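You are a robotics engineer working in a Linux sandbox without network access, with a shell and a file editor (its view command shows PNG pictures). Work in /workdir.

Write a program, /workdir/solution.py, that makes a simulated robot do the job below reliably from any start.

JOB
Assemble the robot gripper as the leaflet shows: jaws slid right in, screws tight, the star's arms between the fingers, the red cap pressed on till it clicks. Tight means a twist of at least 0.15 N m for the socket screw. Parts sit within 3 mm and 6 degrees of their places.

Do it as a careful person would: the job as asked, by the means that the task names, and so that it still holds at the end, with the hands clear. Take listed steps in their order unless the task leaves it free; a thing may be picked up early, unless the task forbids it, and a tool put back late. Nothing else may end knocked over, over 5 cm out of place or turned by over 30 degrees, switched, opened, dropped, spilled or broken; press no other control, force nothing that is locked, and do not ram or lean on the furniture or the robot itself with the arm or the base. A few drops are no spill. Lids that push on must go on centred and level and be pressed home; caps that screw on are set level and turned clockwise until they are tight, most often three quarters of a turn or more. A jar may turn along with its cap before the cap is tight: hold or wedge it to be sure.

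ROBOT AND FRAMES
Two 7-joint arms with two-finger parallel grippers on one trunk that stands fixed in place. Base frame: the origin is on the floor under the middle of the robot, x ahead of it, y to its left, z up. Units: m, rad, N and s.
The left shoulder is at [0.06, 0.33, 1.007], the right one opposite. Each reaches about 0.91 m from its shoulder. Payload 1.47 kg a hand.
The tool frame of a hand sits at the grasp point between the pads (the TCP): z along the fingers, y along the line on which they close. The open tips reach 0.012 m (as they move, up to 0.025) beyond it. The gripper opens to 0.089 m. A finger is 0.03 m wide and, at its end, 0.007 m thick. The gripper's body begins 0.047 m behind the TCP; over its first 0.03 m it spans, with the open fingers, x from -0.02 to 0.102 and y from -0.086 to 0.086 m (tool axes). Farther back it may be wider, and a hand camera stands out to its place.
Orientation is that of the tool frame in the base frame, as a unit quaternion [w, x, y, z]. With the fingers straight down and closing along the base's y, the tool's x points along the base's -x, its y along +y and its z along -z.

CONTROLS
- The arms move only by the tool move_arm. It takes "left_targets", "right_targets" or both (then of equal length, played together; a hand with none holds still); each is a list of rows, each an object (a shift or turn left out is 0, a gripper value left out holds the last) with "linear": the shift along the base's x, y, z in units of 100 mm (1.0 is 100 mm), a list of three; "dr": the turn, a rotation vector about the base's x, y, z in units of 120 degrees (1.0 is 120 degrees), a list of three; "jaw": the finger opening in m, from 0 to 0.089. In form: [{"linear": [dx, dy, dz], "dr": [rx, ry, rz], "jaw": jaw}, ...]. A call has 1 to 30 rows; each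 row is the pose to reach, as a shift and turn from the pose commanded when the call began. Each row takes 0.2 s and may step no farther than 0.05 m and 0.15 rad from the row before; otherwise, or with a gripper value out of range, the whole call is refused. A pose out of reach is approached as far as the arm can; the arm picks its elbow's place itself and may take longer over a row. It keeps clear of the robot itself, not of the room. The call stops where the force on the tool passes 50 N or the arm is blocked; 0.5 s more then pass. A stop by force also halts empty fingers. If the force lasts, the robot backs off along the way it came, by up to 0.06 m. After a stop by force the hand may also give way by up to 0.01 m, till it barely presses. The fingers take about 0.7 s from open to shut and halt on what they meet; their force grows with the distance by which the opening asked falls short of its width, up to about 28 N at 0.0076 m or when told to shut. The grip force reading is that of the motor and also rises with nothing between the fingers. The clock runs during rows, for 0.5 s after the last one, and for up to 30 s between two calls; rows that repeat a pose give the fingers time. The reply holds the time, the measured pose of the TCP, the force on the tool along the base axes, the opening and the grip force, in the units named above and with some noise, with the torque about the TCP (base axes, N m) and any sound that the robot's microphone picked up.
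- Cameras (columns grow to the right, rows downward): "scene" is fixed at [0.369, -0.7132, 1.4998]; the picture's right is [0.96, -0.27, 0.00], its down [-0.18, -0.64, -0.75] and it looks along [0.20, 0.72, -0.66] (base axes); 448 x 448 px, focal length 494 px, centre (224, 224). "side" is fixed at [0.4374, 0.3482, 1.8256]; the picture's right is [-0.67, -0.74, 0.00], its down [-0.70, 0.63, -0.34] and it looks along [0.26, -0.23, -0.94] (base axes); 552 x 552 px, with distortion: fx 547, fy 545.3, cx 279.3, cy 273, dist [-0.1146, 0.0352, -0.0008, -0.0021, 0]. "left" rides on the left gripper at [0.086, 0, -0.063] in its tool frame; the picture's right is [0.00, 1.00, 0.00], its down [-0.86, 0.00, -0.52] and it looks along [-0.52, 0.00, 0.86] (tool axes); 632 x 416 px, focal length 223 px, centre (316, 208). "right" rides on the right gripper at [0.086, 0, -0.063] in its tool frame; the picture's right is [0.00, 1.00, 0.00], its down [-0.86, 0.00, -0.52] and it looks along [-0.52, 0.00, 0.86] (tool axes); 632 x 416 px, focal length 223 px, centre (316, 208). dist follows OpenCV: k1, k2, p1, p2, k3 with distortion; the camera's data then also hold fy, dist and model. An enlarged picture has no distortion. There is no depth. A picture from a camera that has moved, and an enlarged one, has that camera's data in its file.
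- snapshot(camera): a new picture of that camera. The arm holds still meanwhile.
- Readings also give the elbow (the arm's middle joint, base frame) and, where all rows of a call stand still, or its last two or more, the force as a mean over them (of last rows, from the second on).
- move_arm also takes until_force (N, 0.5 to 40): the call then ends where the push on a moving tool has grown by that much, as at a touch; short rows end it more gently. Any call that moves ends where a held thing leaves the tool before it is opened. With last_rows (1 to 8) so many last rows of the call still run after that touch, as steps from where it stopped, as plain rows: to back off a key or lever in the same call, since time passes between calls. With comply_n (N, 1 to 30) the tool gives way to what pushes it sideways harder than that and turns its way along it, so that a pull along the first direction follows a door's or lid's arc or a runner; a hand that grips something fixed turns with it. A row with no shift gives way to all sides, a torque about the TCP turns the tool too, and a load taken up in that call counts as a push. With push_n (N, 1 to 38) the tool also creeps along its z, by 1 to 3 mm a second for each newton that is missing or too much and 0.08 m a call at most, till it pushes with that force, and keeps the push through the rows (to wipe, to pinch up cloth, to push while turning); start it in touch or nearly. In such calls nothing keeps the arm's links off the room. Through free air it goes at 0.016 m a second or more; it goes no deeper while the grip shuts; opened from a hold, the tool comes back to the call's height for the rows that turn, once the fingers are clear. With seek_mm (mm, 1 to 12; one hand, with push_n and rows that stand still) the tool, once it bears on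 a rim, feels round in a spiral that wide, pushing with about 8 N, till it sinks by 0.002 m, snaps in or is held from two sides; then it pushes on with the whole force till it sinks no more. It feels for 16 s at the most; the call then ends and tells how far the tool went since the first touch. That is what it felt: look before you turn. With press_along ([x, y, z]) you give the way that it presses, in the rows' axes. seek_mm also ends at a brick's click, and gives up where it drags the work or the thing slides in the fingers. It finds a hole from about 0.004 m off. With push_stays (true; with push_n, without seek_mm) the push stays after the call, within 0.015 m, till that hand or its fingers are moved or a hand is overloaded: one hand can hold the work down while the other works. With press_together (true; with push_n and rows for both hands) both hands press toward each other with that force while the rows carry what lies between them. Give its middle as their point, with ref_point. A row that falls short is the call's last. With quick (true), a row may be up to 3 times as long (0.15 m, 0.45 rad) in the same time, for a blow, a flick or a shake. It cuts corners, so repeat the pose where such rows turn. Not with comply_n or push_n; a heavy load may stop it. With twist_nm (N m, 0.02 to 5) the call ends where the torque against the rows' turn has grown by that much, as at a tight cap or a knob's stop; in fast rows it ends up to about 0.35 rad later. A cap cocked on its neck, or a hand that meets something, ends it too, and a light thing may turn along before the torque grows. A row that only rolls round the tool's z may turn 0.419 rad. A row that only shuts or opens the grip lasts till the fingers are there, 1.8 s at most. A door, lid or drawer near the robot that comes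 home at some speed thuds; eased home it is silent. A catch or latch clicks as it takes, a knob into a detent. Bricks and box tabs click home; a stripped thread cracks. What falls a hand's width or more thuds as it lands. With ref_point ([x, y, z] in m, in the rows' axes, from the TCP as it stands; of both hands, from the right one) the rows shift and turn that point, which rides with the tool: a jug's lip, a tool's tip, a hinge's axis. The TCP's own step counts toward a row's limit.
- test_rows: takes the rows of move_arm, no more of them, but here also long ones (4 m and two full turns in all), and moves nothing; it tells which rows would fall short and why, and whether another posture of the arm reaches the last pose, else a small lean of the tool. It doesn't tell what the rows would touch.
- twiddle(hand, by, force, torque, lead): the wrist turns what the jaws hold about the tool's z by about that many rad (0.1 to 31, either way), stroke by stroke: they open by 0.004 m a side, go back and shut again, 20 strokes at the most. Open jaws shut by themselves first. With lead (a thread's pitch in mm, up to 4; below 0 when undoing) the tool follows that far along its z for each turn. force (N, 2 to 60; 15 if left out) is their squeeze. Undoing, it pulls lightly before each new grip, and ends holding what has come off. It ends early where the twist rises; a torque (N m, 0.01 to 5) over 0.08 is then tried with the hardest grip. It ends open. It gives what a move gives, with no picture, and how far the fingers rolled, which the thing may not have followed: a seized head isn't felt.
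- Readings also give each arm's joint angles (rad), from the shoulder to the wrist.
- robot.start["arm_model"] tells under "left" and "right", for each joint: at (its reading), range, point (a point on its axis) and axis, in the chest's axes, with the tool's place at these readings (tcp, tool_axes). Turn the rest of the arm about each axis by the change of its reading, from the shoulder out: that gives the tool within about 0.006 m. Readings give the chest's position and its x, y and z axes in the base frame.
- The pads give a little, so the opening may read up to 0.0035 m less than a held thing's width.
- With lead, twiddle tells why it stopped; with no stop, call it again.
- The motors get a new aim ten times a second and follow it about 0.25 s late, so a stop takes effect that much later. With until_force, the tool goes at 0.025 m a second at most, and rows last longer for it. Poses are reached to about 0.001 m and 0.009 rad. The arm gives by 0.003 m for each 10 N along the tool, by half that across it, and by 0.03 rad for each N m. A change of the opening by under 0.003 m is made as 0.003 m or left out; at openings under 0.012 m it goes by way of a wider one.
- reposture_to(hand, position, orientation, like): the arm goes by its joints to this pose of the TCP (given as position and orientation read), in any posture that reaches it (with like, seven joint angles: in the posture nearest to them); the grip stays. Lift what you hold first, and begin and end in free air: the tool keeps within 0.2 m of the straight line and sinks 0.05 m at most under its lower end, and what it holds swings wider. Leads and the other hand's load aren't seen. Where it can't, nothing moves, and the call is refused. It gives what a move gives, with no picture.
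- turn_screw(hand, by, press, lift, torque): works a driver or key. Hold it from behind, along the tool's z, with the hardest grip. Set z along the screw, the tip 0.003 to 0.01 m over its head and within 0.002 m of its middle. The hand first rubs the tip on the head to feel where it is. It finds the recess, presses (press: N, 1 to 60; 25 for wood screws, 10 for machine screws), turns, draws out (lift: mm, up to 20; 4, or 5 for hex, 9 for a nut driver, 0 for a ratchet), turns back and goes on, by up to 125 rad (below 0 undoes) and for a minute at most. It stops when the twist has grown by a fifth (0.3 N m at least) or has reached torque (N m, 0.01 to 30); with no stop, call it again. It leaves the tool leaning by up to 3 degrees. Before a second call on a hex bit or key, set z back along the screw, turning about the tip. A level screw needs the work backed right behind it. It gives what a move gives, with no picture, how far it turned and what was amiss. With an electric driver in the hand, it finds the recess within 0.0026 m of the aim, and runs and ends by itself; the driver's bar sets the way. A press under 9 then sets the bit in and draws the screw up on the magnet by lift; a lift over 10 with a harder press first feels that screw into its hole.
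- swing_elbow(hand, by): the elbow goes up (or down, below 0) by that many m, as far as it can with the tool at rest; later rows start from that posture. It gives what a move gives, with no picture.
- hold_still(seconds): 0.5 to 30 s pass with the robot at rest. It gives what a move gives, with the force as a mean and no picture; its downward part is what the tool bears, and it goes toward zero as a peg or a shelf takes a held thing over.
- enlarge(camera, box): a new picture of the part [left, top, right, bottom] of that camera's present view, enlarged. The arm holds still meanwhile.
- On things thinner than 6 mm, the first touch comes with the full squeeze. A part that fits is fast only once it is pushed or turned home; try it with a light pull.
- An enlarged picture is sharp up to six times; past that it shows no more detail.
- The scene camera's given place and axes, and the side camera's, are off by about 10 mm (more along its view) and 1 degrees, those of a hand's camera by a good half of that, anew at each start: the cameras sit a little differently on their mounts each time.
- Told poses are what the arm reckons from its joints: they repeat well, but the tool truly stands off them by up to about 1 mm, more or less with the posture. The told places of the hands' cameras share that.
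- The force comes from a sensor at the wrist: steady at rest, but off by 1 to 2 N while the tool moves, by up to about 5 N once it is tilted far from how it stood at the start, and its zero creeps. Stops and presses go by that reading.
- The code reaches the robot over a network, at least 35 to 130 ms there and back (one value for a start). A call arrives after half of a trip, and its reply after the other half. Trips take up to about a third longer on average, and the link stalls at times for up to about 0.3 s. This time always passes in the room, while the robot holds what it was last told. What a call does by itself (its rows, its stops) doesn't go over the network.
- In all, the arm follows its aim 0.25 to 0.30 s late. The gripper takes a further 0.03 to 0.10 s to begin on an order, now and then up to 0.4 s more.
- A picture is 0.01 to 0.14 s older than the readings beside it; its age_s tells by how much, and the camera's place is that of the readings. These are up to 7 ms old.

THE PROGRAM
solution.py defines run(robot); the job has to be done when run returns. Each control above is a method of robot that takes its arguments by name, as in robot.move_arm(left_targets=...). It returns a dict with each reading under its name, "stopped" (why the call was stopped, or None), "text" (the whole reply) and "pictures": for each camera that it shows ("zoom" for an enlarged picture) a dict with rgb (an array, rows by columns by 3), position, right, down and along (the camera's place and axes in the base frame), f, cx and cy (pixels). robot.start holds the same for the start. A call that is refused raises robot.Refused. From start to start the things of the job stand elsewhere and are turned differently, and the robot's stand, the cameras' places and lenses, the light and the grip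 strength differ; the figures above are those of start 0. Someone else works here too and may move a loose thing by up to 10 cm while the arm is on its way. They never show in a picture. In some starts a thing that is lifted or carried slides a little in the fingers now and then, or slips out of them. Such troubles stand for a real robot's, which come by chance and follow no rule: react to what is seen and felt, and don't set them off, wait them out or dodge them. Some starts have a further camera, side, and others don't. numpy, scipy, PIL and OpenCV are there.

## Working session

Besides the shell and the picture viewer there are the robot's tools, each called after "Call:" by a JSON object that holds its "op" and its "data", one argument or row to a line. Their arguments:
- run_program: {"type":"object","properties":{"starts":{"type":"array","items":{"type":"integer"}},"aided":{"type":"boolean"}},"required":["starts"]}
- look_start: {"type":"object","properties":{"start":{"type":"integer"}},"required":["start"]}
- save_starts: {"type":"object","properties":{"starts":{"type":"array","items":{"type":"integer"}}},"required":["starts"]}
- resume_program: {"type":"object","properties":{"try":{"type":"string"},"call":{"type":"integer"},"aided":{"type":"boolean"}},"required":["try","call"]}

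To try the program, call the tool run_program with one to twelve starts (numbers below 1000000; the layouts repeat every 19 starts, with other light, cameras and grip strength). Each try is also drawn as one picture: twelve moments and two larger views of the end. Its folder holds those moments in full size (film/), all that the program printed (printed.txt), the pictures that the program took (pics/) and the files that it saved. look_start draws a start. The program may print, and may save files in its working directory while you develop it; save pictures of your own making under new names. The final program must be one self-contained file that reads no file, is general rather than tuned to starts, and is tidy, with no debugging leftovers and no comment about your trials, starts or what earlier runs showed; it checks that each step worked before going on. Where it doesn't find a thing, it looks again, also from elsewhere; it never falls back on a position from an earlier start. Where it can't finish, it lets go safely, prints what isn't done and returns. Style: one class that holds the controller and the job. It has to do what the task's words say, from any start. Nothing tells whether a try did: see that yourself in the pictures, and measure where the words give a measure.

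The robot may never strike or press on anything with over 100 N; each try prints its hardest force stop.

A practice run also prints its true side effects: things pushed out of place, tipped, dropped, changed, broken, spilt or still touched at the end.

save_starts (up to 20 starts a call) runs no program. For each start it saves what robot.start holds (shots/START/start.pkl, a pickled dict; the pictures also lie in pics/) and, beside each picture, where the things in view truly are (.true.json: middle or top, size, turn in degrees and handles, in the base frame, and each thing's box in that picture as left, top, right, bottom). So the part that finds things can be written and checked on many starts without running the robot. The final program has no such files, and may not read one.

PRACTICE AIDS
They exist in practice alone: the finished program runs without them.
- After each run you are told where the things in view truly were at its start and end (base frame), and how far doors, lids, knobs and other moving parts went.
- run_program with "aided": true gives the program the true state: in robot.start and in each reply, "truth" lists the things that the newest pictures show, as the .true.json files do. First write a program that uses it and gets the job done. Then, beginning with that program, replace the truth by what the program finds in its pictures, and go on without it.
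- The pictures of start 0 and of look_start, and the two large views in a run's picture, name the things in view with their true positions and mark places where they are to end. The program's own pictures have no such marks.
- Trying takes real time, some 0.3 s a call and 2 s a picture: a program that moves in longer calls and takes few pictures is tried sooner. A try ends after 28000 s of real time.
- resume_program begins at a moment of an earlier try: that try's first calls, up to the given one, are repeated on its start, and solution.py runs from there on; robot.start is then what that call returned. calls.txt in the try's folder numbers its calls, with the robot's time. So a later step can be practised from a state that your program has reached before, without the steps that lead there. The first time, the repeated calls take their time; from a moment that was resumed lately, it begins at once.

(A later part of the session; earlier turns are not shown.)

```bash
cd /workdir && cat src/e_motion.py
```

```text
# ---------------------------------------------------------------- the job

STOCK = {"rack": 1, "holder": 1, "key": 1, "star": 1, "piston": 1, "finger": 3, "jaw": 3, "sleeve": 1, "cover": 1,
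         "cap": 1, "screw": 3, "dowel": 3}
# In the leaflet's order: what each part sits on, its poses there, and how far (mm) it goes in.
SEATS = {
    "sleeve": ("body", [mm(z=40)], 45),
    "piston": ("body", [mm(z=40)], 45),
    "jaw": ("body", [mm(rz=a) @ mm(38.5, 0, 66) for a in THIRDS], 48),
    "cover": ("piston", [mm(z=45)], 66),
    "dowel": ("jaw", [mm(14.5, 0, 19)], 12),
    "finger": ("jaw", [mm(5.5, 0, 30.9)], 10),
    "screw": ("finger", [mm(-10.5, 0, -0.9)], 14),
    "key": ("holder", [mm(z=4, rz=90)], 45),
    "star": ("piston", [mm(z=88, rz=60)], 23),
    "cap": ("piston", [mm(z=102)], 9),
}
# How much play (mm along and degrees about its own axes) a thing has in its place, and where it may stray to.
PLAY = {
    "holder": (2, 2, 1, 0, 0, 1), "rack": (2, 2, 1, 0, 0, 1),
    "sleeve": (0.5, 0.5, 3, 0, 0, 0), "piston": (0.4, 0.4, 0.3, 0.6, 0.6, 0),
    "jaw": (1.5, 0.5, 0, 0, 0, 1.5), "cover": (1, 1, 1, 0, 0, 0), "dowel": (0.5, 0.5, 1, 0, 0, 0),
    "finger": (1.5, 1, 0.2, 0, 0, 3), "screw": (1, 1, 1, 0, 0, 0), "key": (1, 1, 2, 1, 1, 4),
    "star": (0.7, 0.7, 1, 0, 0, 4), "cap": (0.5, 0.5, 2, 0, 0, 0),
}
STRAYS = {
    "jaw": [mm(x) for x in range(4, 21, 4)],
    "finger": [mm(x) for x in range(4, 21, 4)] + [mm(9, rz=a) @ mm(-9) for a in (-20, -10, 10, 20)],
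    "screw": [mm(z=z) for z in (-4, -2, 2, 4)],
    "star": [mm(rz=a) for a in range(-60, 60, 6)],
    "cap": [mm(z=4), mm(z=8)],
}
HOVER = 12 * MM
BERTH = 22 * MM
SLEEVE_FALL = 27 * MM
SCREW_CIRCLE = 33.5 * MM
SCREW_HEAD = 27.8 * MM
SCREW_LEAD = 1.25 * MM / (2 * np.pi)
SOCKET = 3.8 * MM
KEY_HANDLE = mm(z=114)
KEY_HOVER = 40 * MM
BACKLASH = 7 * DEG
TIGHT = 0.3
HEX = 60 * DEG
MOST_STEPS = 90
MOST_SETBACKS = 5
REACH = 0.91
OVERHEAD = 1.06
OVERHEAD_LEAN = (0, -15 * DEG, 0)


class GripperAssembly:
    """The controller of both arms and the job."""

    def __init__(self, robot):
        self.robot = robot
        self.models = build_models()
        self.grasps = {}
        self.arms = {hand: self.describe_arm(hand) for hand in HANDS}
        self.things = []
        self.clutter = []
        self.surveys = self.setbacks = 0
        self.stock_known = self.reviewed = False
        self.body = self.bench = self.survey = self.reply = None
        self.working = "left"
        self.read(robot.start)
        for arm in self.arms.values():
            arm.sent, arm.mount = arm.tool, inv(arm.tool) @ arm.lens.told

    # ------------------------------------------------------------ arms

    def describe_arm(self, hand):
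        start = self.robot.start
        chain = start["arm_model"][hand]
        points, axes = np.array(chain["point"]), np.array(chain["axis"])
        forearm = points[4] - points[3]
        side = 1 if hand == "left" else -1
        return Record(
            name=hand, side=side, shoulder=points[0] + start["chest position"],
            upper=norm(points[3] - points[0]), fore=norm(forearm),
            crook=np.arccos(abs(forearm @ axes[4]) / norm(forearm)),
            wrist_offset=norm(np.cross(chain["tcp"] - points[5], axes[6])),
            length=abs((chain["tcp"] - points[5]) @ axes[6]),
            park=tool_pose((0.38, 0.55 * side, OVERHEAD), np.pi, OVERHEAD_LEAN),
            lens=make_view(start["pictures"][hand]), mount_error=np.eye(4), base_error=np.zeros(3),
            bias=np.zeros(3), held=None, grip=None, shunned=[])

    def read(self, reply):
        self.reply = reply
        for hand, arm in self.arms.items():
            w, x, y, z = reply[f"{hand}_orientation"]
            arm.told = np.array(reply[f"{hand}_position"])
            arm.tool = pose(arm.told + arm.bias, Rotation.from_quat([x, y, z, w]).as_rotvec())
            arm.force = np.array(reply[f"{hand}_ft_force"])
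            arm.torque = np.array(reply[f"{hand}_torque"])
            arm.opening = reply[f"{hand}_gripper_width"]
            arm.joints = np.array(reply[f"{hand}_joint angles"])
        return reply

    @staticmethod
    def posture(arm, tools):
        """The elbow-up posture for tool poses: its spare reach, wrist bend, wrist roll and first joints."""
        along = tools[..., :3, 2]
        flange = tools[..., :3, 3] - arm.length * along - arm.shoulder
        forearm = flange / norm(flange)[..., None]
        for _ in range(4):
            outward = forearm - (forearm * along).sum(-1, keepdims=True) * along
            outward /= norm(outward)[..., None] + 1e-9
            wrist = flange - arm.wrist_offset * outward
            span = np.clip(norm(wrist), 0.1, arm.upper + arm.fore - 1e-6)
            rise = np.arcsin(wrist[..., 2] / norm(wrist))
            lift = rise + np.arccos((arm.upper ** 2 + span ** 2 - arm.fore ** 2) / (2 * arm.upper * span))
            dip = rise - np.arccos((arm.fore ** 2 + span ** 2 - arm.upper ** 2) / (2 * arm.fore * span)) - arm.crook
            bearing = np.arctan2(wrist[..., 1], wrist[..., 0])
            forearm = np.stack([np.cos(dip) * np.cos(bearing), np.cos(dip) * np.sin(bearing), np.sin(dip)], -1)
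        return Record(spare=arm.upper + arm.fore - norm(wrist), bearing=bearing, lift=lift, dip=dip,
                      wrist=wrist + arm.shoulder, bend=np.arccos(np.clip((forearm * along).sum(-1), -1, 1)),
                      roll=np.arctan2((outward * tools[..., :3, 1]).sum(-1), (outward * tools[..., :3, 0]).sum(-1)))

    def strain(self, arm, tools):
        """How awkward tool poses are for an arm; infinite where it can't take them."""
        aim = self.posture(arm, tools)
        cost = (0.5 * np.exp((0.007 - aim.spare) / 0.008) + 0.03 * aim.roll ** 2 + np.exp((0.45 - aim.bend) / 0.12)
                + 0.2 * aim.bearing ** 2)
        for tool in arm.shunned:
            cost = cost + 3 * np.exp(-(((tools - tool) / (0.7, 0.7, 0.7, 0.07)) ** 2).sum((-2, -1)))
        apart = norm((aim.wrist - arm.shoulder * (1, -1, 1))[..., :2]) > 0.36
        return np.where((aim.spare > 0.007) & (abs(aim.roll) < 2.75) & (aim.bend > 0.33) & (aim.bend < 1.9)
                        & (aim.wrist[..., 0] > arm.shoulder[0] + 0.12) & apart, cost, np.inf)

    @staticmethod
    def failure(arm, tool, words):
        """The error to raise where something went wrong at a pose; later plans avoid that pose if they can."""
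        arm.shunned.append(tool)
        return RuntimeError(words)

    def within_reach(self, arm, tool):
        """The pose, leaned outward as far as it takes to reach it."""
        outward = (tool[:3, 3] - arm.shoulder) * (1, 1, 0)
        axis = np.cross(outward / norm(outward), UP)
        for _ in range(25):
            if self.posture(arm, tool).spare > 0.006:
                break
            tool = nudged(tool, turn=axis * 2 * DEG)
        return tool

    @staticmethod
    def aim(arm):
        """The pose last commanded; the arm comes to rest some tenths of a millimetre off it."""
        return pose(arm.bias) @ arm.sent

    def path(self, arm, goals, step, turn_step):
        """Poses through the goals, a row apart, turning the way that keeps the wrist inside its range."""
        start = self.aim(arm)
        now = self.posture(arm, start)
        roll = arm.side * arm.joints[6]
        wound = now.bearing + roll + wrap(now.roll - roll)
        poses = []
        for goal in goals:
            then = self.posture(arm, goal)
            (lean, yaw), (last_lean, last_yaw) = lean_and_yaw(start), lean_and_yaw(goal)
            expected = then.bearing + then.roll - wound
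            turn = expected + wrap(last_yaw - yaw - expected)
            if abs(wrap(turn)) < 0.15:
                turn = wrap(turn)
            shift = goal[:3, 3] - start[:3, 3]
            count = int(max(norm(shift) / step, np.hypot(turn, norm(last_lean - lean)) / turn_step)) + 1
            poses += [tool_pose(start[:3, 3] + share * shift, yaw + share * turn, lean + share * (last_lean - lean))
                      for share in np.arange(1, count + 1) / count]
            start, wound = goal, wound + turn
        return poses

    def play(self, arm, poses, jaw=None, **options):
        """Sends poses as rows, in as many calls as it takes. Gives why it stopped, or None."""
        while poses:
            line = [self.aim(arm)]
            while poses and len(line) <= 30 and norm(turn_between(line[0], poses[0])) < 2.9:
                line, poses = line + poses[:1], poses[1:]
            rows = [{"linear": ((row - line[0])[:3, 3] / 0.1).tolist(),
                     "dr": (turn_between(line[0], row) / (120 * DEG)).tolist()} for row in line[1:]]
            if jaw is not None:
                rows[0]["jaw"] = float(np.clip(jaw, 0, 0.089))
            stopped = self.read(self.robot.move_arm(**{f"{arm.name}_targets": rows}, **options))["stopped"]
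            if stopped:
                passed = [between(a, b, share) for a, b in zip(line, line[1:]) for share in np.linspace(0, 1, 13)]
                reached = min(passed, key=lambda each: separation(each, arm.tool))
                line, poses = [reached if "row's line" in stopped else arm.tool], []
            arm.sent = pose(-arm.bias) @ line[-1]
            if arm.held and (arm.opening < 3 * MM or "left the tool" in (stopped or "")):
                lost, arm.held = arm.held, None
                self.set_opening(arm, arm.opening + 5 * MM)
                raise RuntimeError(f"the {lost.kind} slipped out of the fingers")
        return self.reply["stopped"]

    def move(self, arm, *goals, step=0.045, turn_step=0.135, rest=0, **options):
        poses = self.path(arm, goals, step, turn_step)
        return self.play(arm, poses + poses[-1:] * rest, **options)

    def go(self, arm, *goals, **options):
        """A move that nothing should stop."""
        if self.move(arm, *goals, **options):
            raise self.failure(arm, arm.tool, f"the {arm.name} hand met something")

    def arrive(self, arm, *goals, **options):
        """Goes through free air and comes to rest. Where the arm then stands also tells where its aim lies."""
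        self.go(arm, *goals, rest=2, **options)
        astray = separation(self.aim(arm), arm.tool) > 2.5 * MM
        if astray: self.note("  astray", self.apart(np.eye(4), self.aim(arm), arm.tool), arm.force, arm.joints) #DEV
        arm.sent = pose(-arm.bias) @ between(self.aim(arm), arm.tool, 1 if astray else 0.3)
        if astray:
            self.go(arm, goals[-1], rest=2)
            if separation(goals[-1], arm.tool) > 0.03:
                arm.sent = pose(-arm.bias) @ arm.tool
                raise self.failure(arm, goals[-1], f"the {arm.name} arm falls short of its goal")

    def set_opening(self, arm, opening):
        self.play(arm, [self.aim(arm)], jaw=opening)

    def reposture(self, arm, tool):
        """Takes the arm to a pose by its joints, with the elbow up and the shoulder facing its way."""
        aim = self.posture(arm, tool)
        like = [-arm.side * aim.bearing, 1.39 - aim.lift, 0, aim.lift - aim.dip + 0.18, 0, aim.bend,
                arm.side * aim.roll]
        x, y, z, w = Rotation.from_matrix(tool[:3, :3]).as_quat()
        self.read(self.robot.reposture_to(hand=arm.name, position=(tool[:3, 3] - arm.bias).tolist(),
                                          orientation=[w, x, y, z], like=[float(angle) for angle in like]))
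        arm.sent = pose(-arm.bias) @ arm.tool

    def skyline(self):
        """The height over which a hand passes above everything but the leaflet."""
        held = [arm.held for arm in self.arms.values()]
        tops = [carry(thing.place, thing.shape.hull)[:, 2].max() for thing in self.things
                if not any(thing is other for other in held)]
        return 0.028 + max(*tops, self.body.place[2, 3] + self.models["key"].high[2])

    def aloft(self, arm, tool):
        """The pose, raised till the hand is over the skyline."""
        for _ in range(2):
            rise = self.skyline() - carry(tool, hand_corners(20))[:, 2].min()
            tool = self.within_reach(arm, raised(tool, max(rise, 0)))
        return tool

    def low_way(self, arm, goal):
        """Poses from over the hand to over a goal, no higher than it takes to give the things on the way a berth."""
        obstacles = self.scene(arm.held)
        points = np.r_[hand_model(round(arm.opening / MM)).points[::9], carry(arm.grip, arm.held.shape.skin[::5])]
        tools = [self.within_reach(arm, tool) for tool in (self.aim(arm), *self.path(arm, [goal], 0.015, 0.12))]
        heights = []
        for tool in tools:
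            cloud = carry(tool, points)
            rises = self.bench + BERTH + np.arange(0, 0.2, 0.01) - cloud[:, 2].min()
            room = clearance(obstacles, (cloud + rises[:-1, None, None] * UP).reshape(-1, 3), BERTH)
            blocked = np.flatnonzero(room.reshape(-1, len(cloud)).min(1) < BERTH)
            heights.append(tool[2, 3] + rises[max(blocked, default=-1) + 1])
        heights = ndimage.grey_dilation(heights, structure=-0.015 * np.array([3, 2, 1, 0, 0, 0, 1, 2, 3]), mode="nearest")
        heights = np.minimum(np.maximum.accumulate([tools[0][2, 3], *heights])[1:],
                             np.maximum.accumulate([goal[2, 3], *heights[::-1]])[:0:-1])
        return [self.within_reach(arm, raised(tool, height - tool[2, 3])) for tool, height in zip(tools, heights)]

    def travel(self, arm, goal):
        """Up, across and down to a pose, with the other arm out of the way. A load is carried low and gently."""
        if self.working != arm.name:
            self.park(self.arms[self.working])
        self.working = arm.name
        way = self.low_way(arm, goal) if arm.held else [self.aloft(arm, self.aim(arm)), self.aloft(arm, goal)]
        if arm.held: self.note("  way", np.array([tool[2, 3] for tool in way[::3]]) * 100) #DEV
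        self.arrive(arm, way[0], *way, way[-1], goal, step=0.022 if arm.held else 0.045)

    def park(self, arm):
        """Takes an arm out of the way, and brings its elbow back up if it has wandered."""
        self.travel(arm, arm.park)
        if abs(arm.joints[2]) > 0.5:
            self.reposture(arm, arm.park)

    # ------------------------------------------------------------ pictures

    def calibrated(self, arm, view):
        """Sets a hand camera's view by the calibration, with the hand's own fingers as screens."""
        view.tool = pose(arm.base_error) @ view.told @ inv(arm.mount)
        view.camera = view.tool @ arm.mount @ arm.mount_error
        view.screens = [(self.models["fingertip"], view.tool @ place) for place in fingertip_poses(view.opening)]
        return view

    def look(self, arm, points):
        """A picture from the hand's camera, enlarged to the given points."""
        size = arm.lens.size
        spots = np.clip(pixels(arm.lens, carry(inv(arm.tool @ arm.mount @ arm.mount_error), points)), 0, size)
        half = size / 2 * np.clip(((np.ptp(spots, axis=0) + 16) / size).max(), 1 / 6, 0.95)
        middle = np.clip((spots.min(0) + spots.max(0)) / 2, half, size - half)
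        frame = np.round(np.r_[middle - half, middle + half]).astype(int).tolist()
        view = make_view(self.robot.enlarge(camera=arm.name, box=frame)["pictures"]["zoom"])
        view.opening, view.mount = arm.opening, inv(pose(-arm.bias) @ arm.tool) @ view.told
        arm.tool = self.calibrated(arm, view).tool
        arm.bias = view.tool[:3, 3] - arm.told
        return view

    def look_down(self, arm, x, y):
        """A wide view of the bench from high above a spot."""
        tool = self.within_reach(arm, tool_pose((np.clip(x - 0.04, 0.36, 0.76), y, OVERHEAD), np.pi, OVERHEAD_LEAN))
        if self.things:
            self.travel(arm, tool)
        else:
            self.go(arm, tool, rest=1)
        return self.look(arm, carry(arm.tool @ arm.mount, np.array([[-0.9, -0.9, 1], [0.9, 0.25, 1]])))

    def shift_frame(self, arm, shift, views=()):
        """Corrects where the hand is taken to be: the arm's own reckoning errs a little with its posture."""
        arm.base_error, arm.bias, arm.tool = arm.base_error + shift, arm.bias + shift, pose(shift) @ arm.tool
        for view in views:
            self.calibrated(arm, view)
```

```bash
cd /workdir && cat src/f_survey.py
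```

```text
    # ------------------------------------------------------------ finding things

    def scene(self, *but):
        """All known things but the given ones, as (model, pose). A held thing's place is where it was taken from."""
        held = {id(arm.held): arm.tool @ arm.grip for arm in self.arms.values() if arm.held}
        return self.clutter + [(thing.shape, held.get(id(thing), thing.place)) for thing in self.things
                               if not any(thing is other for other in but)]

    def each(self, kind, fitted=None):
        return [thing for thing in self.things if thing.kind == kind and fitted in (None, thing.fitted)]

    def add(self, kind, place):
        self.things.append(Record(kind=kind, shape=self.models[kind], place=place, fitted=kind == "body", seat=None,
                                  tight=False))
        return self.things[-1]

    def find_body(self):
        arm = self.arms["left"]
        self.working = arm.name
        for x, y in ((0.58, 0.1), (0.45, 0.0), (0.72, 0.0), (0.55, -0.15), (0.55, 0.3)):
            place, match = spot_body(self.look_down(arm, x, y), self.models["body"])
            self.note("body", place[:3, 3], match) #DEV
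            if match > 0.45:
                self.body = self.add("body", place)
                return
        raise RuntimeError("the gripper's body is not to be seen")

    def calibrate(self):
        """Each camera looks at its own fingertips and, from all round, at the body."""
        around = carry(self.body.place, np.array([(x, y, z) for x, y in arc(0.07, 0, 360) for z in (0.04, 0.085)]))
        seen = []
        for arm in self.arms.values():
            for start in (4.3, 4.0, 4.6):
                views = []
                for yaw in start - 1.4 * np.arange(4):
                    tool = tool_pose(self.body.place[:3, 3] + UP * 0.19, yaw * arm.side)
                    self.travel(arm, self.within_reach(arm, tool))
                    views.append(self.look(arm, around))
                    if len(views) == 2:
                        tips = [self.look(arm, carry(arm.tool, grid([-15, 15], [-28, 28], [-22, 26]) * MM))]
                arm.mount = rigid(np.mean([view.mount for view in views], 0))
                self.shift_frame(arm, np.zeros(3), views + tips)
                tips[0].screens = []
                arm.mount_error, place, match = fit_mount(tips, views, self.models["fingertip"], self.body.shape,
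                                                          self.body.place)
                self.note("mount", arm.name, arm.mount_error[:3, 3] / MM, place[:3, 3], match) #DEV
                if match.min() > 0.45:
                    break
                arm.mount_error = np.eye(4)
            else:
                raise RuntimeError(f"the {arm.name} camera could not be calibrated")
            seen.append(place)
        self.body.place = nudged(seen[0], (seen[1] - seen[0])[:3, 3] / 2, turn_between(*seen) / 2)
        self.bench = self.body.place[2, 3]
        for arm, place in zip(self.arms.values(), seen):
            self.shift_frame(arm, (self.body.place - place)[:3, 3])

    def take_stock(self):
        """Looks over the whole bench, each time from other spots, and finds anew all that isn't fitted."""
        middle, views = self.body.place[:3, 3], []
        offset = (0, 0.04, -0.04, 0.08, -0.08)[self.surveys % 5]
        self.surveys += 1
        for arm in sorted(self.arms.values(), key=lambda arm: arm.name != self.working):
            spots = [(-0.02, 0.05), (0.17, 0.13), (0.0, 0.27), (-0.17, 0.14), (-0.15, 0.42), (0.15, 0.42)]
            for x, y in spots if arm.name == self.working else spots[::-1]:
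                views.append(self.look_down(arm, middle[0] + x + offset, middle[1] + arm.side * (y + offset)))
        self.things = [thing for thing in self.things if thing.fitted or thing.kind in ("rack", "holder")]
        self.clutter = []
        self.survey = survey_of(views, middle - (0.36, 0.75, 0), (0.78, 1.5, 0.17), self.scene())
        self.clutter = self.survey.stands
        for kind, count in STOCK.items():
            for place in self.find(kind, count - len(self.each(kind))):
                explain(self.survey, self.models[kind], place)
                self.adopt(self.add(kind, place))
        self.clutter = self.clutter + strangers(self.survey)
        self.survey = Record(inland=self.survey.inland, corner=self.survey.corner)

    def find(self, kind, count):
        """The poses of up to so many things in the survey or on their seats. A close look judges doubtful finds."""
        shape, judged = self.models[kind], []
        seated = [(0, seat.host.place @ seat.offset) for seat in self.seats(kind) if seat.host.fitted]
        for score, place in find_things(self.survey, shape, count, self.scene()) + seated:
            if sum(each[0] > SURE for each in judged) == count:
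                break
            first = score #DEV
            arm = min(self.arms.values(),
                      key=lambda arm: norm(place[:3, 3] - arm.shoulder) - 0.1 * (arm.name == self.working))
            if norm(place[:3, 3] - arm.shoulder) > REACH:
                continue
            if score <= SURE:
                place, match, views = self.measure(arm, shape, place, np.pi, self.scene())
                marred = np.mean([blemish(view, shape, place, self.scene()) for view in views])
                buried = self.room(self.scene(), carry(place, shape.skin)).min() < -3.5 * MM
                score = match + 0.4 * (score - 0.5) - 0.6 * marred - 0.3 * buried
            judged.append((score, place))
            self.note("found", kind, first, score, place[:3, 3], place[2, 2]) #DEV
        return [place for score, place in sorted(judged, key=lambda each: -each[0])[:count] if score > 0.2]

    def adopt(self, thing):
        """Counts a thing as fitted if it was found on one of its seats."""
        for seat, place in itertools.product(self.seats(thing.kind), alike(thing.shape, thing.place)):
            error = inv(seat.host.place @ seat.offset) @ place
            limits = (45 if thing.kind == "jaw" else 5, 5, 10 if thing.kind == "screw" else 5)
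            if all(abs(error[:3, 3]) / MM < limits) and norm(turn_between(error, np.eye(4))) < 15 * DEG:
                thing.place, thing.seat, thing.fitted = place, seat, True
                return

    def free_spots(self, thing):
        """Bare places on the bench with room around them: one for both arms and one for each."""
        cells = np.argwhere(self.survey.inland[::3, ::3, None] > 20) * 3
        points = self.survey.corner + cells * CELL
        room = np.minimum(clearance(self.scene(thing), points + UP * 0.02, 0.12),
                          self.survey.inland[cells[:, 0], cells[:, 1]] * CELL)
        far = np.array([norm((points - arm.shoulder - (0.47, 0, 0))[:, :2]) for arm in self.arms.values()])
        both = norm(points[:, :2] - (0.5, 0))
        return [points[np.argmax(np.log(np.maximum(room - 0.03, 1e-6)) - 25 * away ** 2)] for away in (both, *far)]

    def stops(self, thing):
        """Where a thing can be left to be gripped anew, as (seat, place): on the bench or, a screw, in the rack."""
        stops = [(None, pose(spot) @ place) for spot in self.free_spots(thing) for rest in thing.shape.rests
                 for place in spun(rest.place, 12, np.zeros(3)) if rest.steady]
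        for rack in self.each("rack") if thing.kind == "screw" else ():
            for hole in rack.shape.solids[0].holes:
                seat = Record(kind="screw", host=rack, offset=hole.at @ mm(z=4), depth=18 * MM)
                if clearance(self.scene(rack), carry(rack.place @ hole.at, UP * 0.025)[None])[0] > 0.01:
                    stops += [(seat, place) for place in alike(thing.shape, rack.place @ seat.offset, 12)]
        return stops

    # ------------------------------------------------------------ planning grasps

    def room(self, obstacles, points):
        return np.minimum(clearance(obstacles, points, 10 * MM), points[:, 2] - self.bench)

    @staticmethod
    def crowding(there, higher):
        """The cost of having so little room at the grasp and just above it."""
        cost = np.exp(-np.maximum(there, 0) / (1.2 * MM)) + 1.5 * np.exp(-np.maximum(higher, 0) / (2.5 * MM))
        return np.where(np.minimum(there, higher) > 0.6 * MM, cost, np.inf)

    def rough_costs(self, grasps, stops, obstacles, gap):
        """By arm, grasp and (seat, place): the strain of holding a thing so, there and on its way out.
        By grasp and place: the least crowding of the hand."""
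        places = np.array([place for _, place in stops])
        ways = np.array([pose(place[:3, 0] * (seat.depth + HOVER) if seat and seat.kind == "jaw" else UP * 0.085)
                         for seat, place in stops])
        strain = np.full((2, len(grasps), len(places)), np.inf, np.float32)
        crowding = strain[0].copy()
        for (width, _), batch in itertools.groupby(range(len(grasps)),
                                                   lambda g: (grasps[g].width, g * len(places) // 5000)):
            batch = np.array(list(batch))
            tools = places @ np.array([grasps[g].tool for g in batch])[:, None]
            corners = hand_corners(round((width + 2 * gap) / MM))
            lowest = (tools[..., 2, :3] @ corners.T).min(2) + tools[..., 2, 3]
            g, p = np.nonzero((tools[..., 2, 2] < 0.03) & (lowest > self.bench))
            tools = tools[g, p]
            lean = np.arccos(np.clip(-tools[:, 2, 2], -1, 1))
            for costs, arm in zip(strain, self.arms.values()):
                costs[batch[g], p] = self.strain(arm, np.array([tools, ways[p] @ tools])).max(0) + lean ** 2
            fair = np.isfinite(strain[:, batch[g], p].min(0))
            points = (corners @ tools[fair, :3, :3].swapaxes(1, 2) + tools[fair, None, :3, 3]).reshape(-1, 3)
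            crowding[batch[g[fair]], p[fair]] = self.crowding(*(
                self.room(obstacles, points + UP * height).reshape(-1, len(corners)).min(1) for height in (0, 6 * MM)))
        return strain, crowding

    def exact_crowding(self, grasp, stop, obstacles, gap):
        """The crowding of the whole hand on its way to a (seat, place) and up from it, and its tightest spot.
        It costs extra if the camera can't see the thing beforehand."""
        (seat, place), hand = stop, hand_model(round((grasp.width + 2 * gap) / MM))
        tool = target = place @ grasp.tool
        before = tool @ pose(-UP * (grasp.depth + 0.01))
        way = [raised(tool, height * MM) for height in (0, 6, 25, 55, 90)]
        if seat and seat.kind == "jaw":
            way += [pose(place[:3, 0] * (seat.depth + HOVER) * share) @ tool for share in (0.25, 0.5, 0.75, 1)]
            before = target = way.pop()
        points = np.array([carry(each, hand.points) for each in (*way, before, raised(before, 0.04))])
        room = self.room(obstacles, points.reshape(-1, 3)).reshape(len(points), -1) - hand.margins
        cost = self.crowding(room[0].min(), room[1:].min())
        if np.isfinite(cost) and (not seat or seat.kind == "jaw"):
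            cost += 2 * screened(carry(target, UP * [[0.018]]), carry(before, LENS), obstacles, 0)[0]
        return cost, points.reshape(-1, 3)[room.argmin()]

    def revise(self, crowding, grasps, stops, g, p, obstacles, gap):
        """Makes one entry of a table of crowding exact. A clash rules out all entries that cover the same spot."""
        crowding[g, p], spot = self.exact_crowding(grasps[g], stops[p], obstacles, gap)
        if np.isinf(crowding[g, p]):
            hand = hand_model(round((grasps[g].width + 2 * gap) / MM))
            same = np.array([[grasp.width == grasps[g].width] for grasp in grasps])
            g, p = np.nonzero(np.isfinite(crowding) & same)
            tools = np.array([grasp.tool for grasp in grasps])[g]
            spots = np.array([carry(inv(place), spot) for _, place in stops])[p]
            covered = distance(hand.solids, np.einsum("ni,nij->nj", spots - tools[:, :3, 3], tools[:, :3, :3])) < 0
            crowding[g[covered], p[covered]] = np.inf

    def plan(self, thing, seats, arm=None):
        """Chooses the arm, the grasp and where to take a thing: to one of its seats or, if no grasp serves
        both ends, to a place on the bench from which one does."""
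        shape, obstacles = thing.shape, self.scene(thing)
        if thing.kind not in self.grasps:
            self.grasps[thing.kind] = grasps_of(shape, GRIP_FACES[thing.kind])
        grasps, arms = self.grasps[thing.kind], list(self.arms.values())
        holds = np.array([grasp.cost for grasp in grasps])
        starts = [(None, place) for place in alike(shape, thing.place)]
        ends = [(seat, place) for seat in seats for place in alike(shape, self.release_place(seat))]
        ends = ends or [(None, thing.place)]
        end_strain, end_crowding = self.rough_costs(grasps, ends, obstacles, 2.5 * MM)
        best = Record(cost=np.inf)
        for gap, by_stages in ((5 * MM, False), (2.5 * MM, False), (4 * MM, True), (2 * MM, False)):
            if by_stages:
                stops = self.stops(thing)
                strain, crowding = self.rough_costs(grasps, stops, obstacles, 5 * MM)
                direct = onward = (end_strain + end_crowding).min(2)
                for _ in range(3):
                    later = (strain + crowding + (holds + onward)[..., None]).min((0, 1)) + 1
                    onward = np.minimum(direct, (strain + crowding + later).min(2))
                ends = ends + stops
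                end_strain, end_crowding = np.dstack([end_strain, strain + later]), np.hstack([end_crowding, crowding])
            strain, crowding = self.rough_costs(grasps, starts, obstacles, gap)
            extra = holds + 1.5 * MM / gap + np.array([[0.5 * (arm is not None and each is not arm)] for each in arms])
            exact = set()
            while len(exact) < 600:
                costs = extra + (strain + crowding).min(2) + (end_strain + end_crowding).min(2)
                a, g = np.unravel_index(costs.argmin(), costs.shape)
                s, e = (strain[a, g] + crowding[g]).argmin(), (end_strain[a, g] + end_crowding[g]).argmin()
                if costs[a, g] >= best.cost - 0.15:
                    break
                self.revise(crowding, grasps, starts, g, s, obstacles, gap)
                if np.isfinite(crowding[g, s]):
                    self.revise(end_crowding, grasps, ends, g, e, obstacles, 2.5 * MM)
                exact.add((a, g, s, e))
                cost = extra[a, g] + strain[a, g, s] + crowding[g, s] + end_strain[a, g, e] + end_crowding[g, e]
                if cost < best.cost:
                    best = Record(cost=cost, arm=arms[a], grasp=grasps[g], gap=gap, start=starts[s][1],
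                                  seat=ends[e][0], end=ends[e][1])
            self.note("  plan pass", gap, len(grasps), len(exact), best.cost) #DEV
            if best.cost < 6:
                break
        if np.isinf(best.cost):
            raise RuntimeError(f"there is no way to take hold of the {thing.kind}")
        best.likeness = inv(best.end) @ (self.release_place(best.seat) if best.seat else best.end)
        return best
```

```bash
cd /workdir && cat src/g_handle.py
```

```text
    # ------------------------------------------------------------ measuring things

    def look_at(self, arm, shape, place, margin=0.01):
        return self.look(arm, carry(place, grid(*zip(shape.low - margin, shape.high + margin))))

    def viewpoint(self, arm, point, yaw, aside):
        """A handy pose over the skyline, near the given yaw, from which the camera looks down on a point."""
        choices = []
        for turn in np.arange(-6, 6) * 30 * DEG:
            tool = self.aloft(arm, tool_pose(point, yaw + turn))
            for _ in range(3):
                camera = tool @ arm.mount
                ray = camera[:3, :3] @ (aside, -0.45, 1)
                miss = point - camera[:3, 3] - ray * (point[2] - camera[2, 3]) / min(ray[2], -0.3)
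                tool = self.aloft(arm, tool_pose(tool[:3, 3] + miss * (1, 1, 0), yaw + turn))
            room = clearance(self.clutter, carry(tool, hand_corners(20)), 0.04).min()
            choices.append((self.strain(arm, tool) + 0.3 * abs(turn) + 8 * (1 + tool[2, 2]) - 100 * room, tool))
        return min(choices, key=lambda choice: choice[0])[1]

    def measure(self, arm, shape, place, yaw, others):
        """Looks closely at a loose thing from two sides. Gives its pose, the match and the views."""
        middle, views = carry(place, shape.middle), []
        for aside in (-0.3, 0.3):
            self.travel(arm, self.viewpoint(arm, middle, yaw, aside))
            yaw = lean_and_yaw(arm.tool)[1]
            views.append(self.look_at(arm, shape, place, 0.012))
        first = place #DEV
        place, match = fit_loose(views, shape, place, others)
        self.note("  inspect", [k for k, m in self.models.items() if m is shape][0], (place - first)[:3, 3] / MM, match, norm(turn_between(place, first)) / DEG) #DEV
        self.show(views, shape, place) #DEV
        return place, match, views

    def inspect(self, arm, thing, yaw):
        """Measures a loose thing before it is taken. Fails if it isn't where it was."""
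        shape, others = thing.shape, self.scene(thing)
        place, match, views = self.measure(arm, shape, thing.place, yaw, others)
        if match < 0.3:
            raise RuntimeError(f"the {thing.kind} is not where it was")
        sunk = self.bench - lowest(shape, place)
        if sunk > -3.5 * MM and clearance(others, carry(raised(place, sunk), shape.skin)).min() > -1 * MM:
            self.shift_frame(arm, UP * np.clip(sunk / 2, -1 * MM, 1 * MM), views)
            place = fit_place(views, shape, raised(place, sunk), (1, 1, 0, 0, 0, 1), (0.7, 0.4), others)[0]
        self.note("  sunk", sunk / MM, lowest(shape, place) - self.bench) #DEV
        thing.place = place

    def measure_grip(self, arm):
        """Measures how the held thing sits in the fingers; it may have slid or swung between them."""
        shape, expected = arm.held.shape, arm.tool @ arm.grip
        if arm.held.kind == "key":
            self.measure_key(arm, self.look(arm, carry(expected, square(0.018, 0.018))))
            return
        view = self.look_at(arm, shape, expected)
        pads, others = arm.tool @ pose(UP * (tip_reach(arm.opening) - 4 * MM)), self.scene(arm.held)
        place, match = fit_place([view], shape, expected, (0.5, 0.4, 0.25, 0.7, 2, 0.7), (1, 0.5, 0.25), others, pads)
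        first = match #DEV
        if match < 0.6:
            coarse = shrunk(view, 200 / view.f)
            slides = grid(np.arange(-12, 12.1, 0.8), [0], np.arange(-8, 20, 0.8)) * MM @ arm.tool[:3, :3].T
            starts = [best_match([coarse], shape, [pads @ mm(ry=pitch) @ inv(pads) @ expected], slides)
                      for pitch in (0, -6, 6, -12, 12, -20, 20, -30, 30)]
            for _, start in starts[:1] + sorted(starts[1:], key=lambda each: -each[0])[:2]:
                slid, better = fit_place([view], shape, start, (2, 0.4, 2, 0.7, 3, 0.7), (1, 0.5, 0.25), others, pads)
                if better > match + 0.08:
                    place, match = slid, better
        self.note("  grip", self.apart(pads, expected, place), first, match, arm.opening) #DEV
        self.show([view], shape, place) #DEV
        if match < 0.25:
            raise self.failure(arm, arm.tool, f"the {arm.held.kind} sits askew in the fingers")
        arm.grip = inv(arm.tool) @ place

    def take_bearings(self, arm):
        """A view of the assembly, by which the hand's place is set right."""
        view = self.look(arm, carry(self.body.place, np.array([(x, y, z) for x, y in arc(0.064, 0, 360)
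                                                                for z in (0.07, 0.125)] + [UP * 0.16])))
        place, match = fit_place([view], self.body.shape, self.body.place, (1.5, 1.5, 1.5, 0, 0, 0),
                                 (1.5, 0.7, 0.3, 0.2), self.scene(self.body))
        self.note("  bearings", (self.body.place - place)[:3, 3] / MM, match, arm.base_error / MM) #DEV
        if match > 0.35:
            self.shift_frame(arm, (self.body.place - place)[:3, 3], [view])
        return view

    def locate(self, views, thing, wide=False):
        """Measures a fitted thing, which has some play on its seat. Gives the match."""
        others = self.scene(thing, *[arm.held for arm in self.arms.values()])
        starts = [thing.place]
        if wide:
            starts += [thing.place @ stray for stray in STRAYS.get(thing.kind, ())]
        fits = [fit_place(views, thing.shape, start, PLAY[thing.kind], (1.5, 0.7, 0.3), others, start)
                for start in starts]
        place, match = max(fits, key=lambda result: result[1] + 0.08 * (result is fits[0]))
        self.note("  locate", thing.kind, self.apart(thing.place, thing.place, place), match, self.truth(thing.kind, place)) #DEV
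        self.show(views, thing.shape, place, others) #DEV
        if match > 0.35:
            self.displace(thing, place @ inv(thing.place))
        return match

    def displace(self, thing, motion):
        """Notes that a thing has moved, and with it all that sits on it."""
        thing.place = rigid(motion @ thing.place)
        for other in self.things:
            if other.seat and other.seat.host is thing and other.kind != "cover":
                self.displace(other, motion)

    # ------------------------------------------------------------ handling things

    def take(self, thing, plan):
        """Closes the fingers on a thing, after a last look from just above it."""
        arm, grasp = plan.arm, plan.grasp
        back = pose(-UP * (grasp.depth + 0.01))
        self.set_opening(arm, grasp.width + 2 * plan.gap)
        self.travel(arm, plan.start @ grasp.tool @ back)
        view = self.look_at(arm, thing.shape, thing.place)
        start, match = fit_place([view], thing.shape, plan.start, (0.4, 0.4, 0.4, 0, 0, 1), (1, 0.5, 0.25),
                                 self.scene(thing))
        self.note("  before", self.apart(arm.tool, plan.start, start), match) #DEV
        self.show([view], thing.shape, start) #DEV
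        tool = start @ grasp.tool
        if match < 0.33:
            raise self.failure(arm, tool, f"the {thing.kind} is not where it was")
        if self.move(arm, tool @ back, tool, step=0.004, until_force=5):
            self.note("  touched", self.apart(arm.tool, tool, arm.tool), arm.force) #DEV
            if norm((tool - arm.tool)[:3, 3]) > max(0.4 * grasp.depth, 2.5 * MM):
                self.go(arm, tool @ back)
                raise self.failure(arm, tool, f"the fingers met something beside the {thing.kind}")
            self.go(arm, raised(self.aim(arm), 0.7 * MM))
        self.set_opening(arm, 0)
        self.note("  closed", arm.opening, grasp.width, arm.force, self.apart(arm.tool, tool, arm.tool)) #DEV
        if not -4.5 * MM < arm.opening - grasp.width < 2 * MM:
            self.set_opening(arm, grasp.width + 2 * plan.gap)
            raise self.failure(arm, tool, f"the fingers did not close on the {thing.kind}")
        thing.place = start @ plan.likeness
        arm.held, arm.grip = thing, inv(arm.tool) @ thing.place

    def lift(self, arm, height=BERTH):
        self.go(arm, raised(self.aim(arm), height), step=0.007)

    def let_go(self, arm):
        """Opens the fingers a little and takes them up and off the thing."""
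        thing = arm.held
        thing.place, arm.held = arm.tool @ arm.grip, None
        self.set_opening(arm, arm.opening + 5 * MM)
        rise = carry(thing.place, thing.shape.hull)[:, 2].max() + 0.012 - carry(arm.tool, hand_corners(20))[:, 2].min()
        clear = raised(self.aim(arm), rise)
        self.arrive(arm, clear, self.aloft(arm, clear), step=0.012)

    def shifted_to(self, arm, point):
        """The aim that takes the held thing's foot to a point by a shift alone, which leaves its lean as measured."""
        return pose(point - (arm.tool @ arm.grip - arm.tool + self.aim(arm))[:3, 3]) @ self.aim(arm)

    def set_down(self, arm, place):
        """Lowers the held thing to a place till it touches, and lets go."""
        self.travel(arm, raised(place, 0.03) @ inv(arm.grip))
        with contextlib.suppress(RuntimeError):
            self.measure_grip(arm)
        tool = place @ inv(arm.grip)
        self.go(arm, raised(tool, 0.02))
        self.move(arm, raised(tool, -1.5 * MM), step=1.5 * MM, until_force=3)
        self.let_go(arm)

    @staticmethod
    def release_place(seat):
        """Where a part is let go: on its seat, but for the sleeve, which the fingers can't follow into the bore."""
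        return raised(seat.host.place @ seat.offset, {"sleeve": SLEEVE_FALL, "jaw": 0.5 * MM}.get(seat.kind, 0))

    def insert(self, arm, seat):
        """Slides the held part onto its seat. Where it catches, it backs off, measures and tries a little aside."""
        depth = seat.depth - SLEEVE_FALL * (seat.kind == "sleeve")
        way = -np.eye(3)[0 if seat.kind == "jaw" else 2]

        def place_at(short):
            return self.release_place(seat) @ pose(-way * short)

        def is_in():
            return norm((arm.tool @ arm.grip - place_at(0))[:3, 3]) < np.clip(0.4 * depth, 4.5 * MM, 6 * MM)

        self.travel(arm, place_at(depth + HOVER) @ inv(arm.grip))
        for aside in np.array([(0, 0), (0, 0), (1, 0), (-1, 0), (0, 1), (0, -1)]) * 0.9 * MM:
            self.measure_grip(arm)
            view = self.take_bearings(arm) if seat.host.fitted else self.look_at(arm, seat.host.shape, seat.host.place)
            if seat.host is not self.body:
                self.locate([view], seat.host)
            aside = aside[0] * (UP if seat.kind == "jaw" else arm.tool[:3, 0]) + aside[1] * arm.tool[:3, 1]
            self.arrive(arm, place_at(depth + 0.004) @ inv(arm.grip))
            steps = np.r_[np.arange(depth + 0.002, depth - 0.004, -1.2 * MM), np.arange(depth - 0.004, 0.002, -2.5 * MM),
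                          1 * MM, 0, 0 if seat.kind == "sleeve" else -1.2 * MM]
            free = arm.force #DEV
            self.play(arm, [self.shifted_to(arm, place_at(short)[:3, 3] + aside * short / depth) for short in steps],
                      until_force=7)
            self.note("  insert", bool(self.reply["stopped"]), self.apart(place_at(0), place_at(0), arm.tool @ arm.grip), arm.force - free, self.sounds()) #DEV
            if not is_in() and seat.kind != "key":
                with contextlib.suppress(RuntimeError):
                    self.measure_grip(arm)
            if is_in():
                return
            self.arrive(arm, self.shifted_to(arm, place_at(depth + 0.008)[:3, 3]), step=0.006)
        raise self.failure(arm, arm.tool, f"the {seat.kind} does not go in")
```

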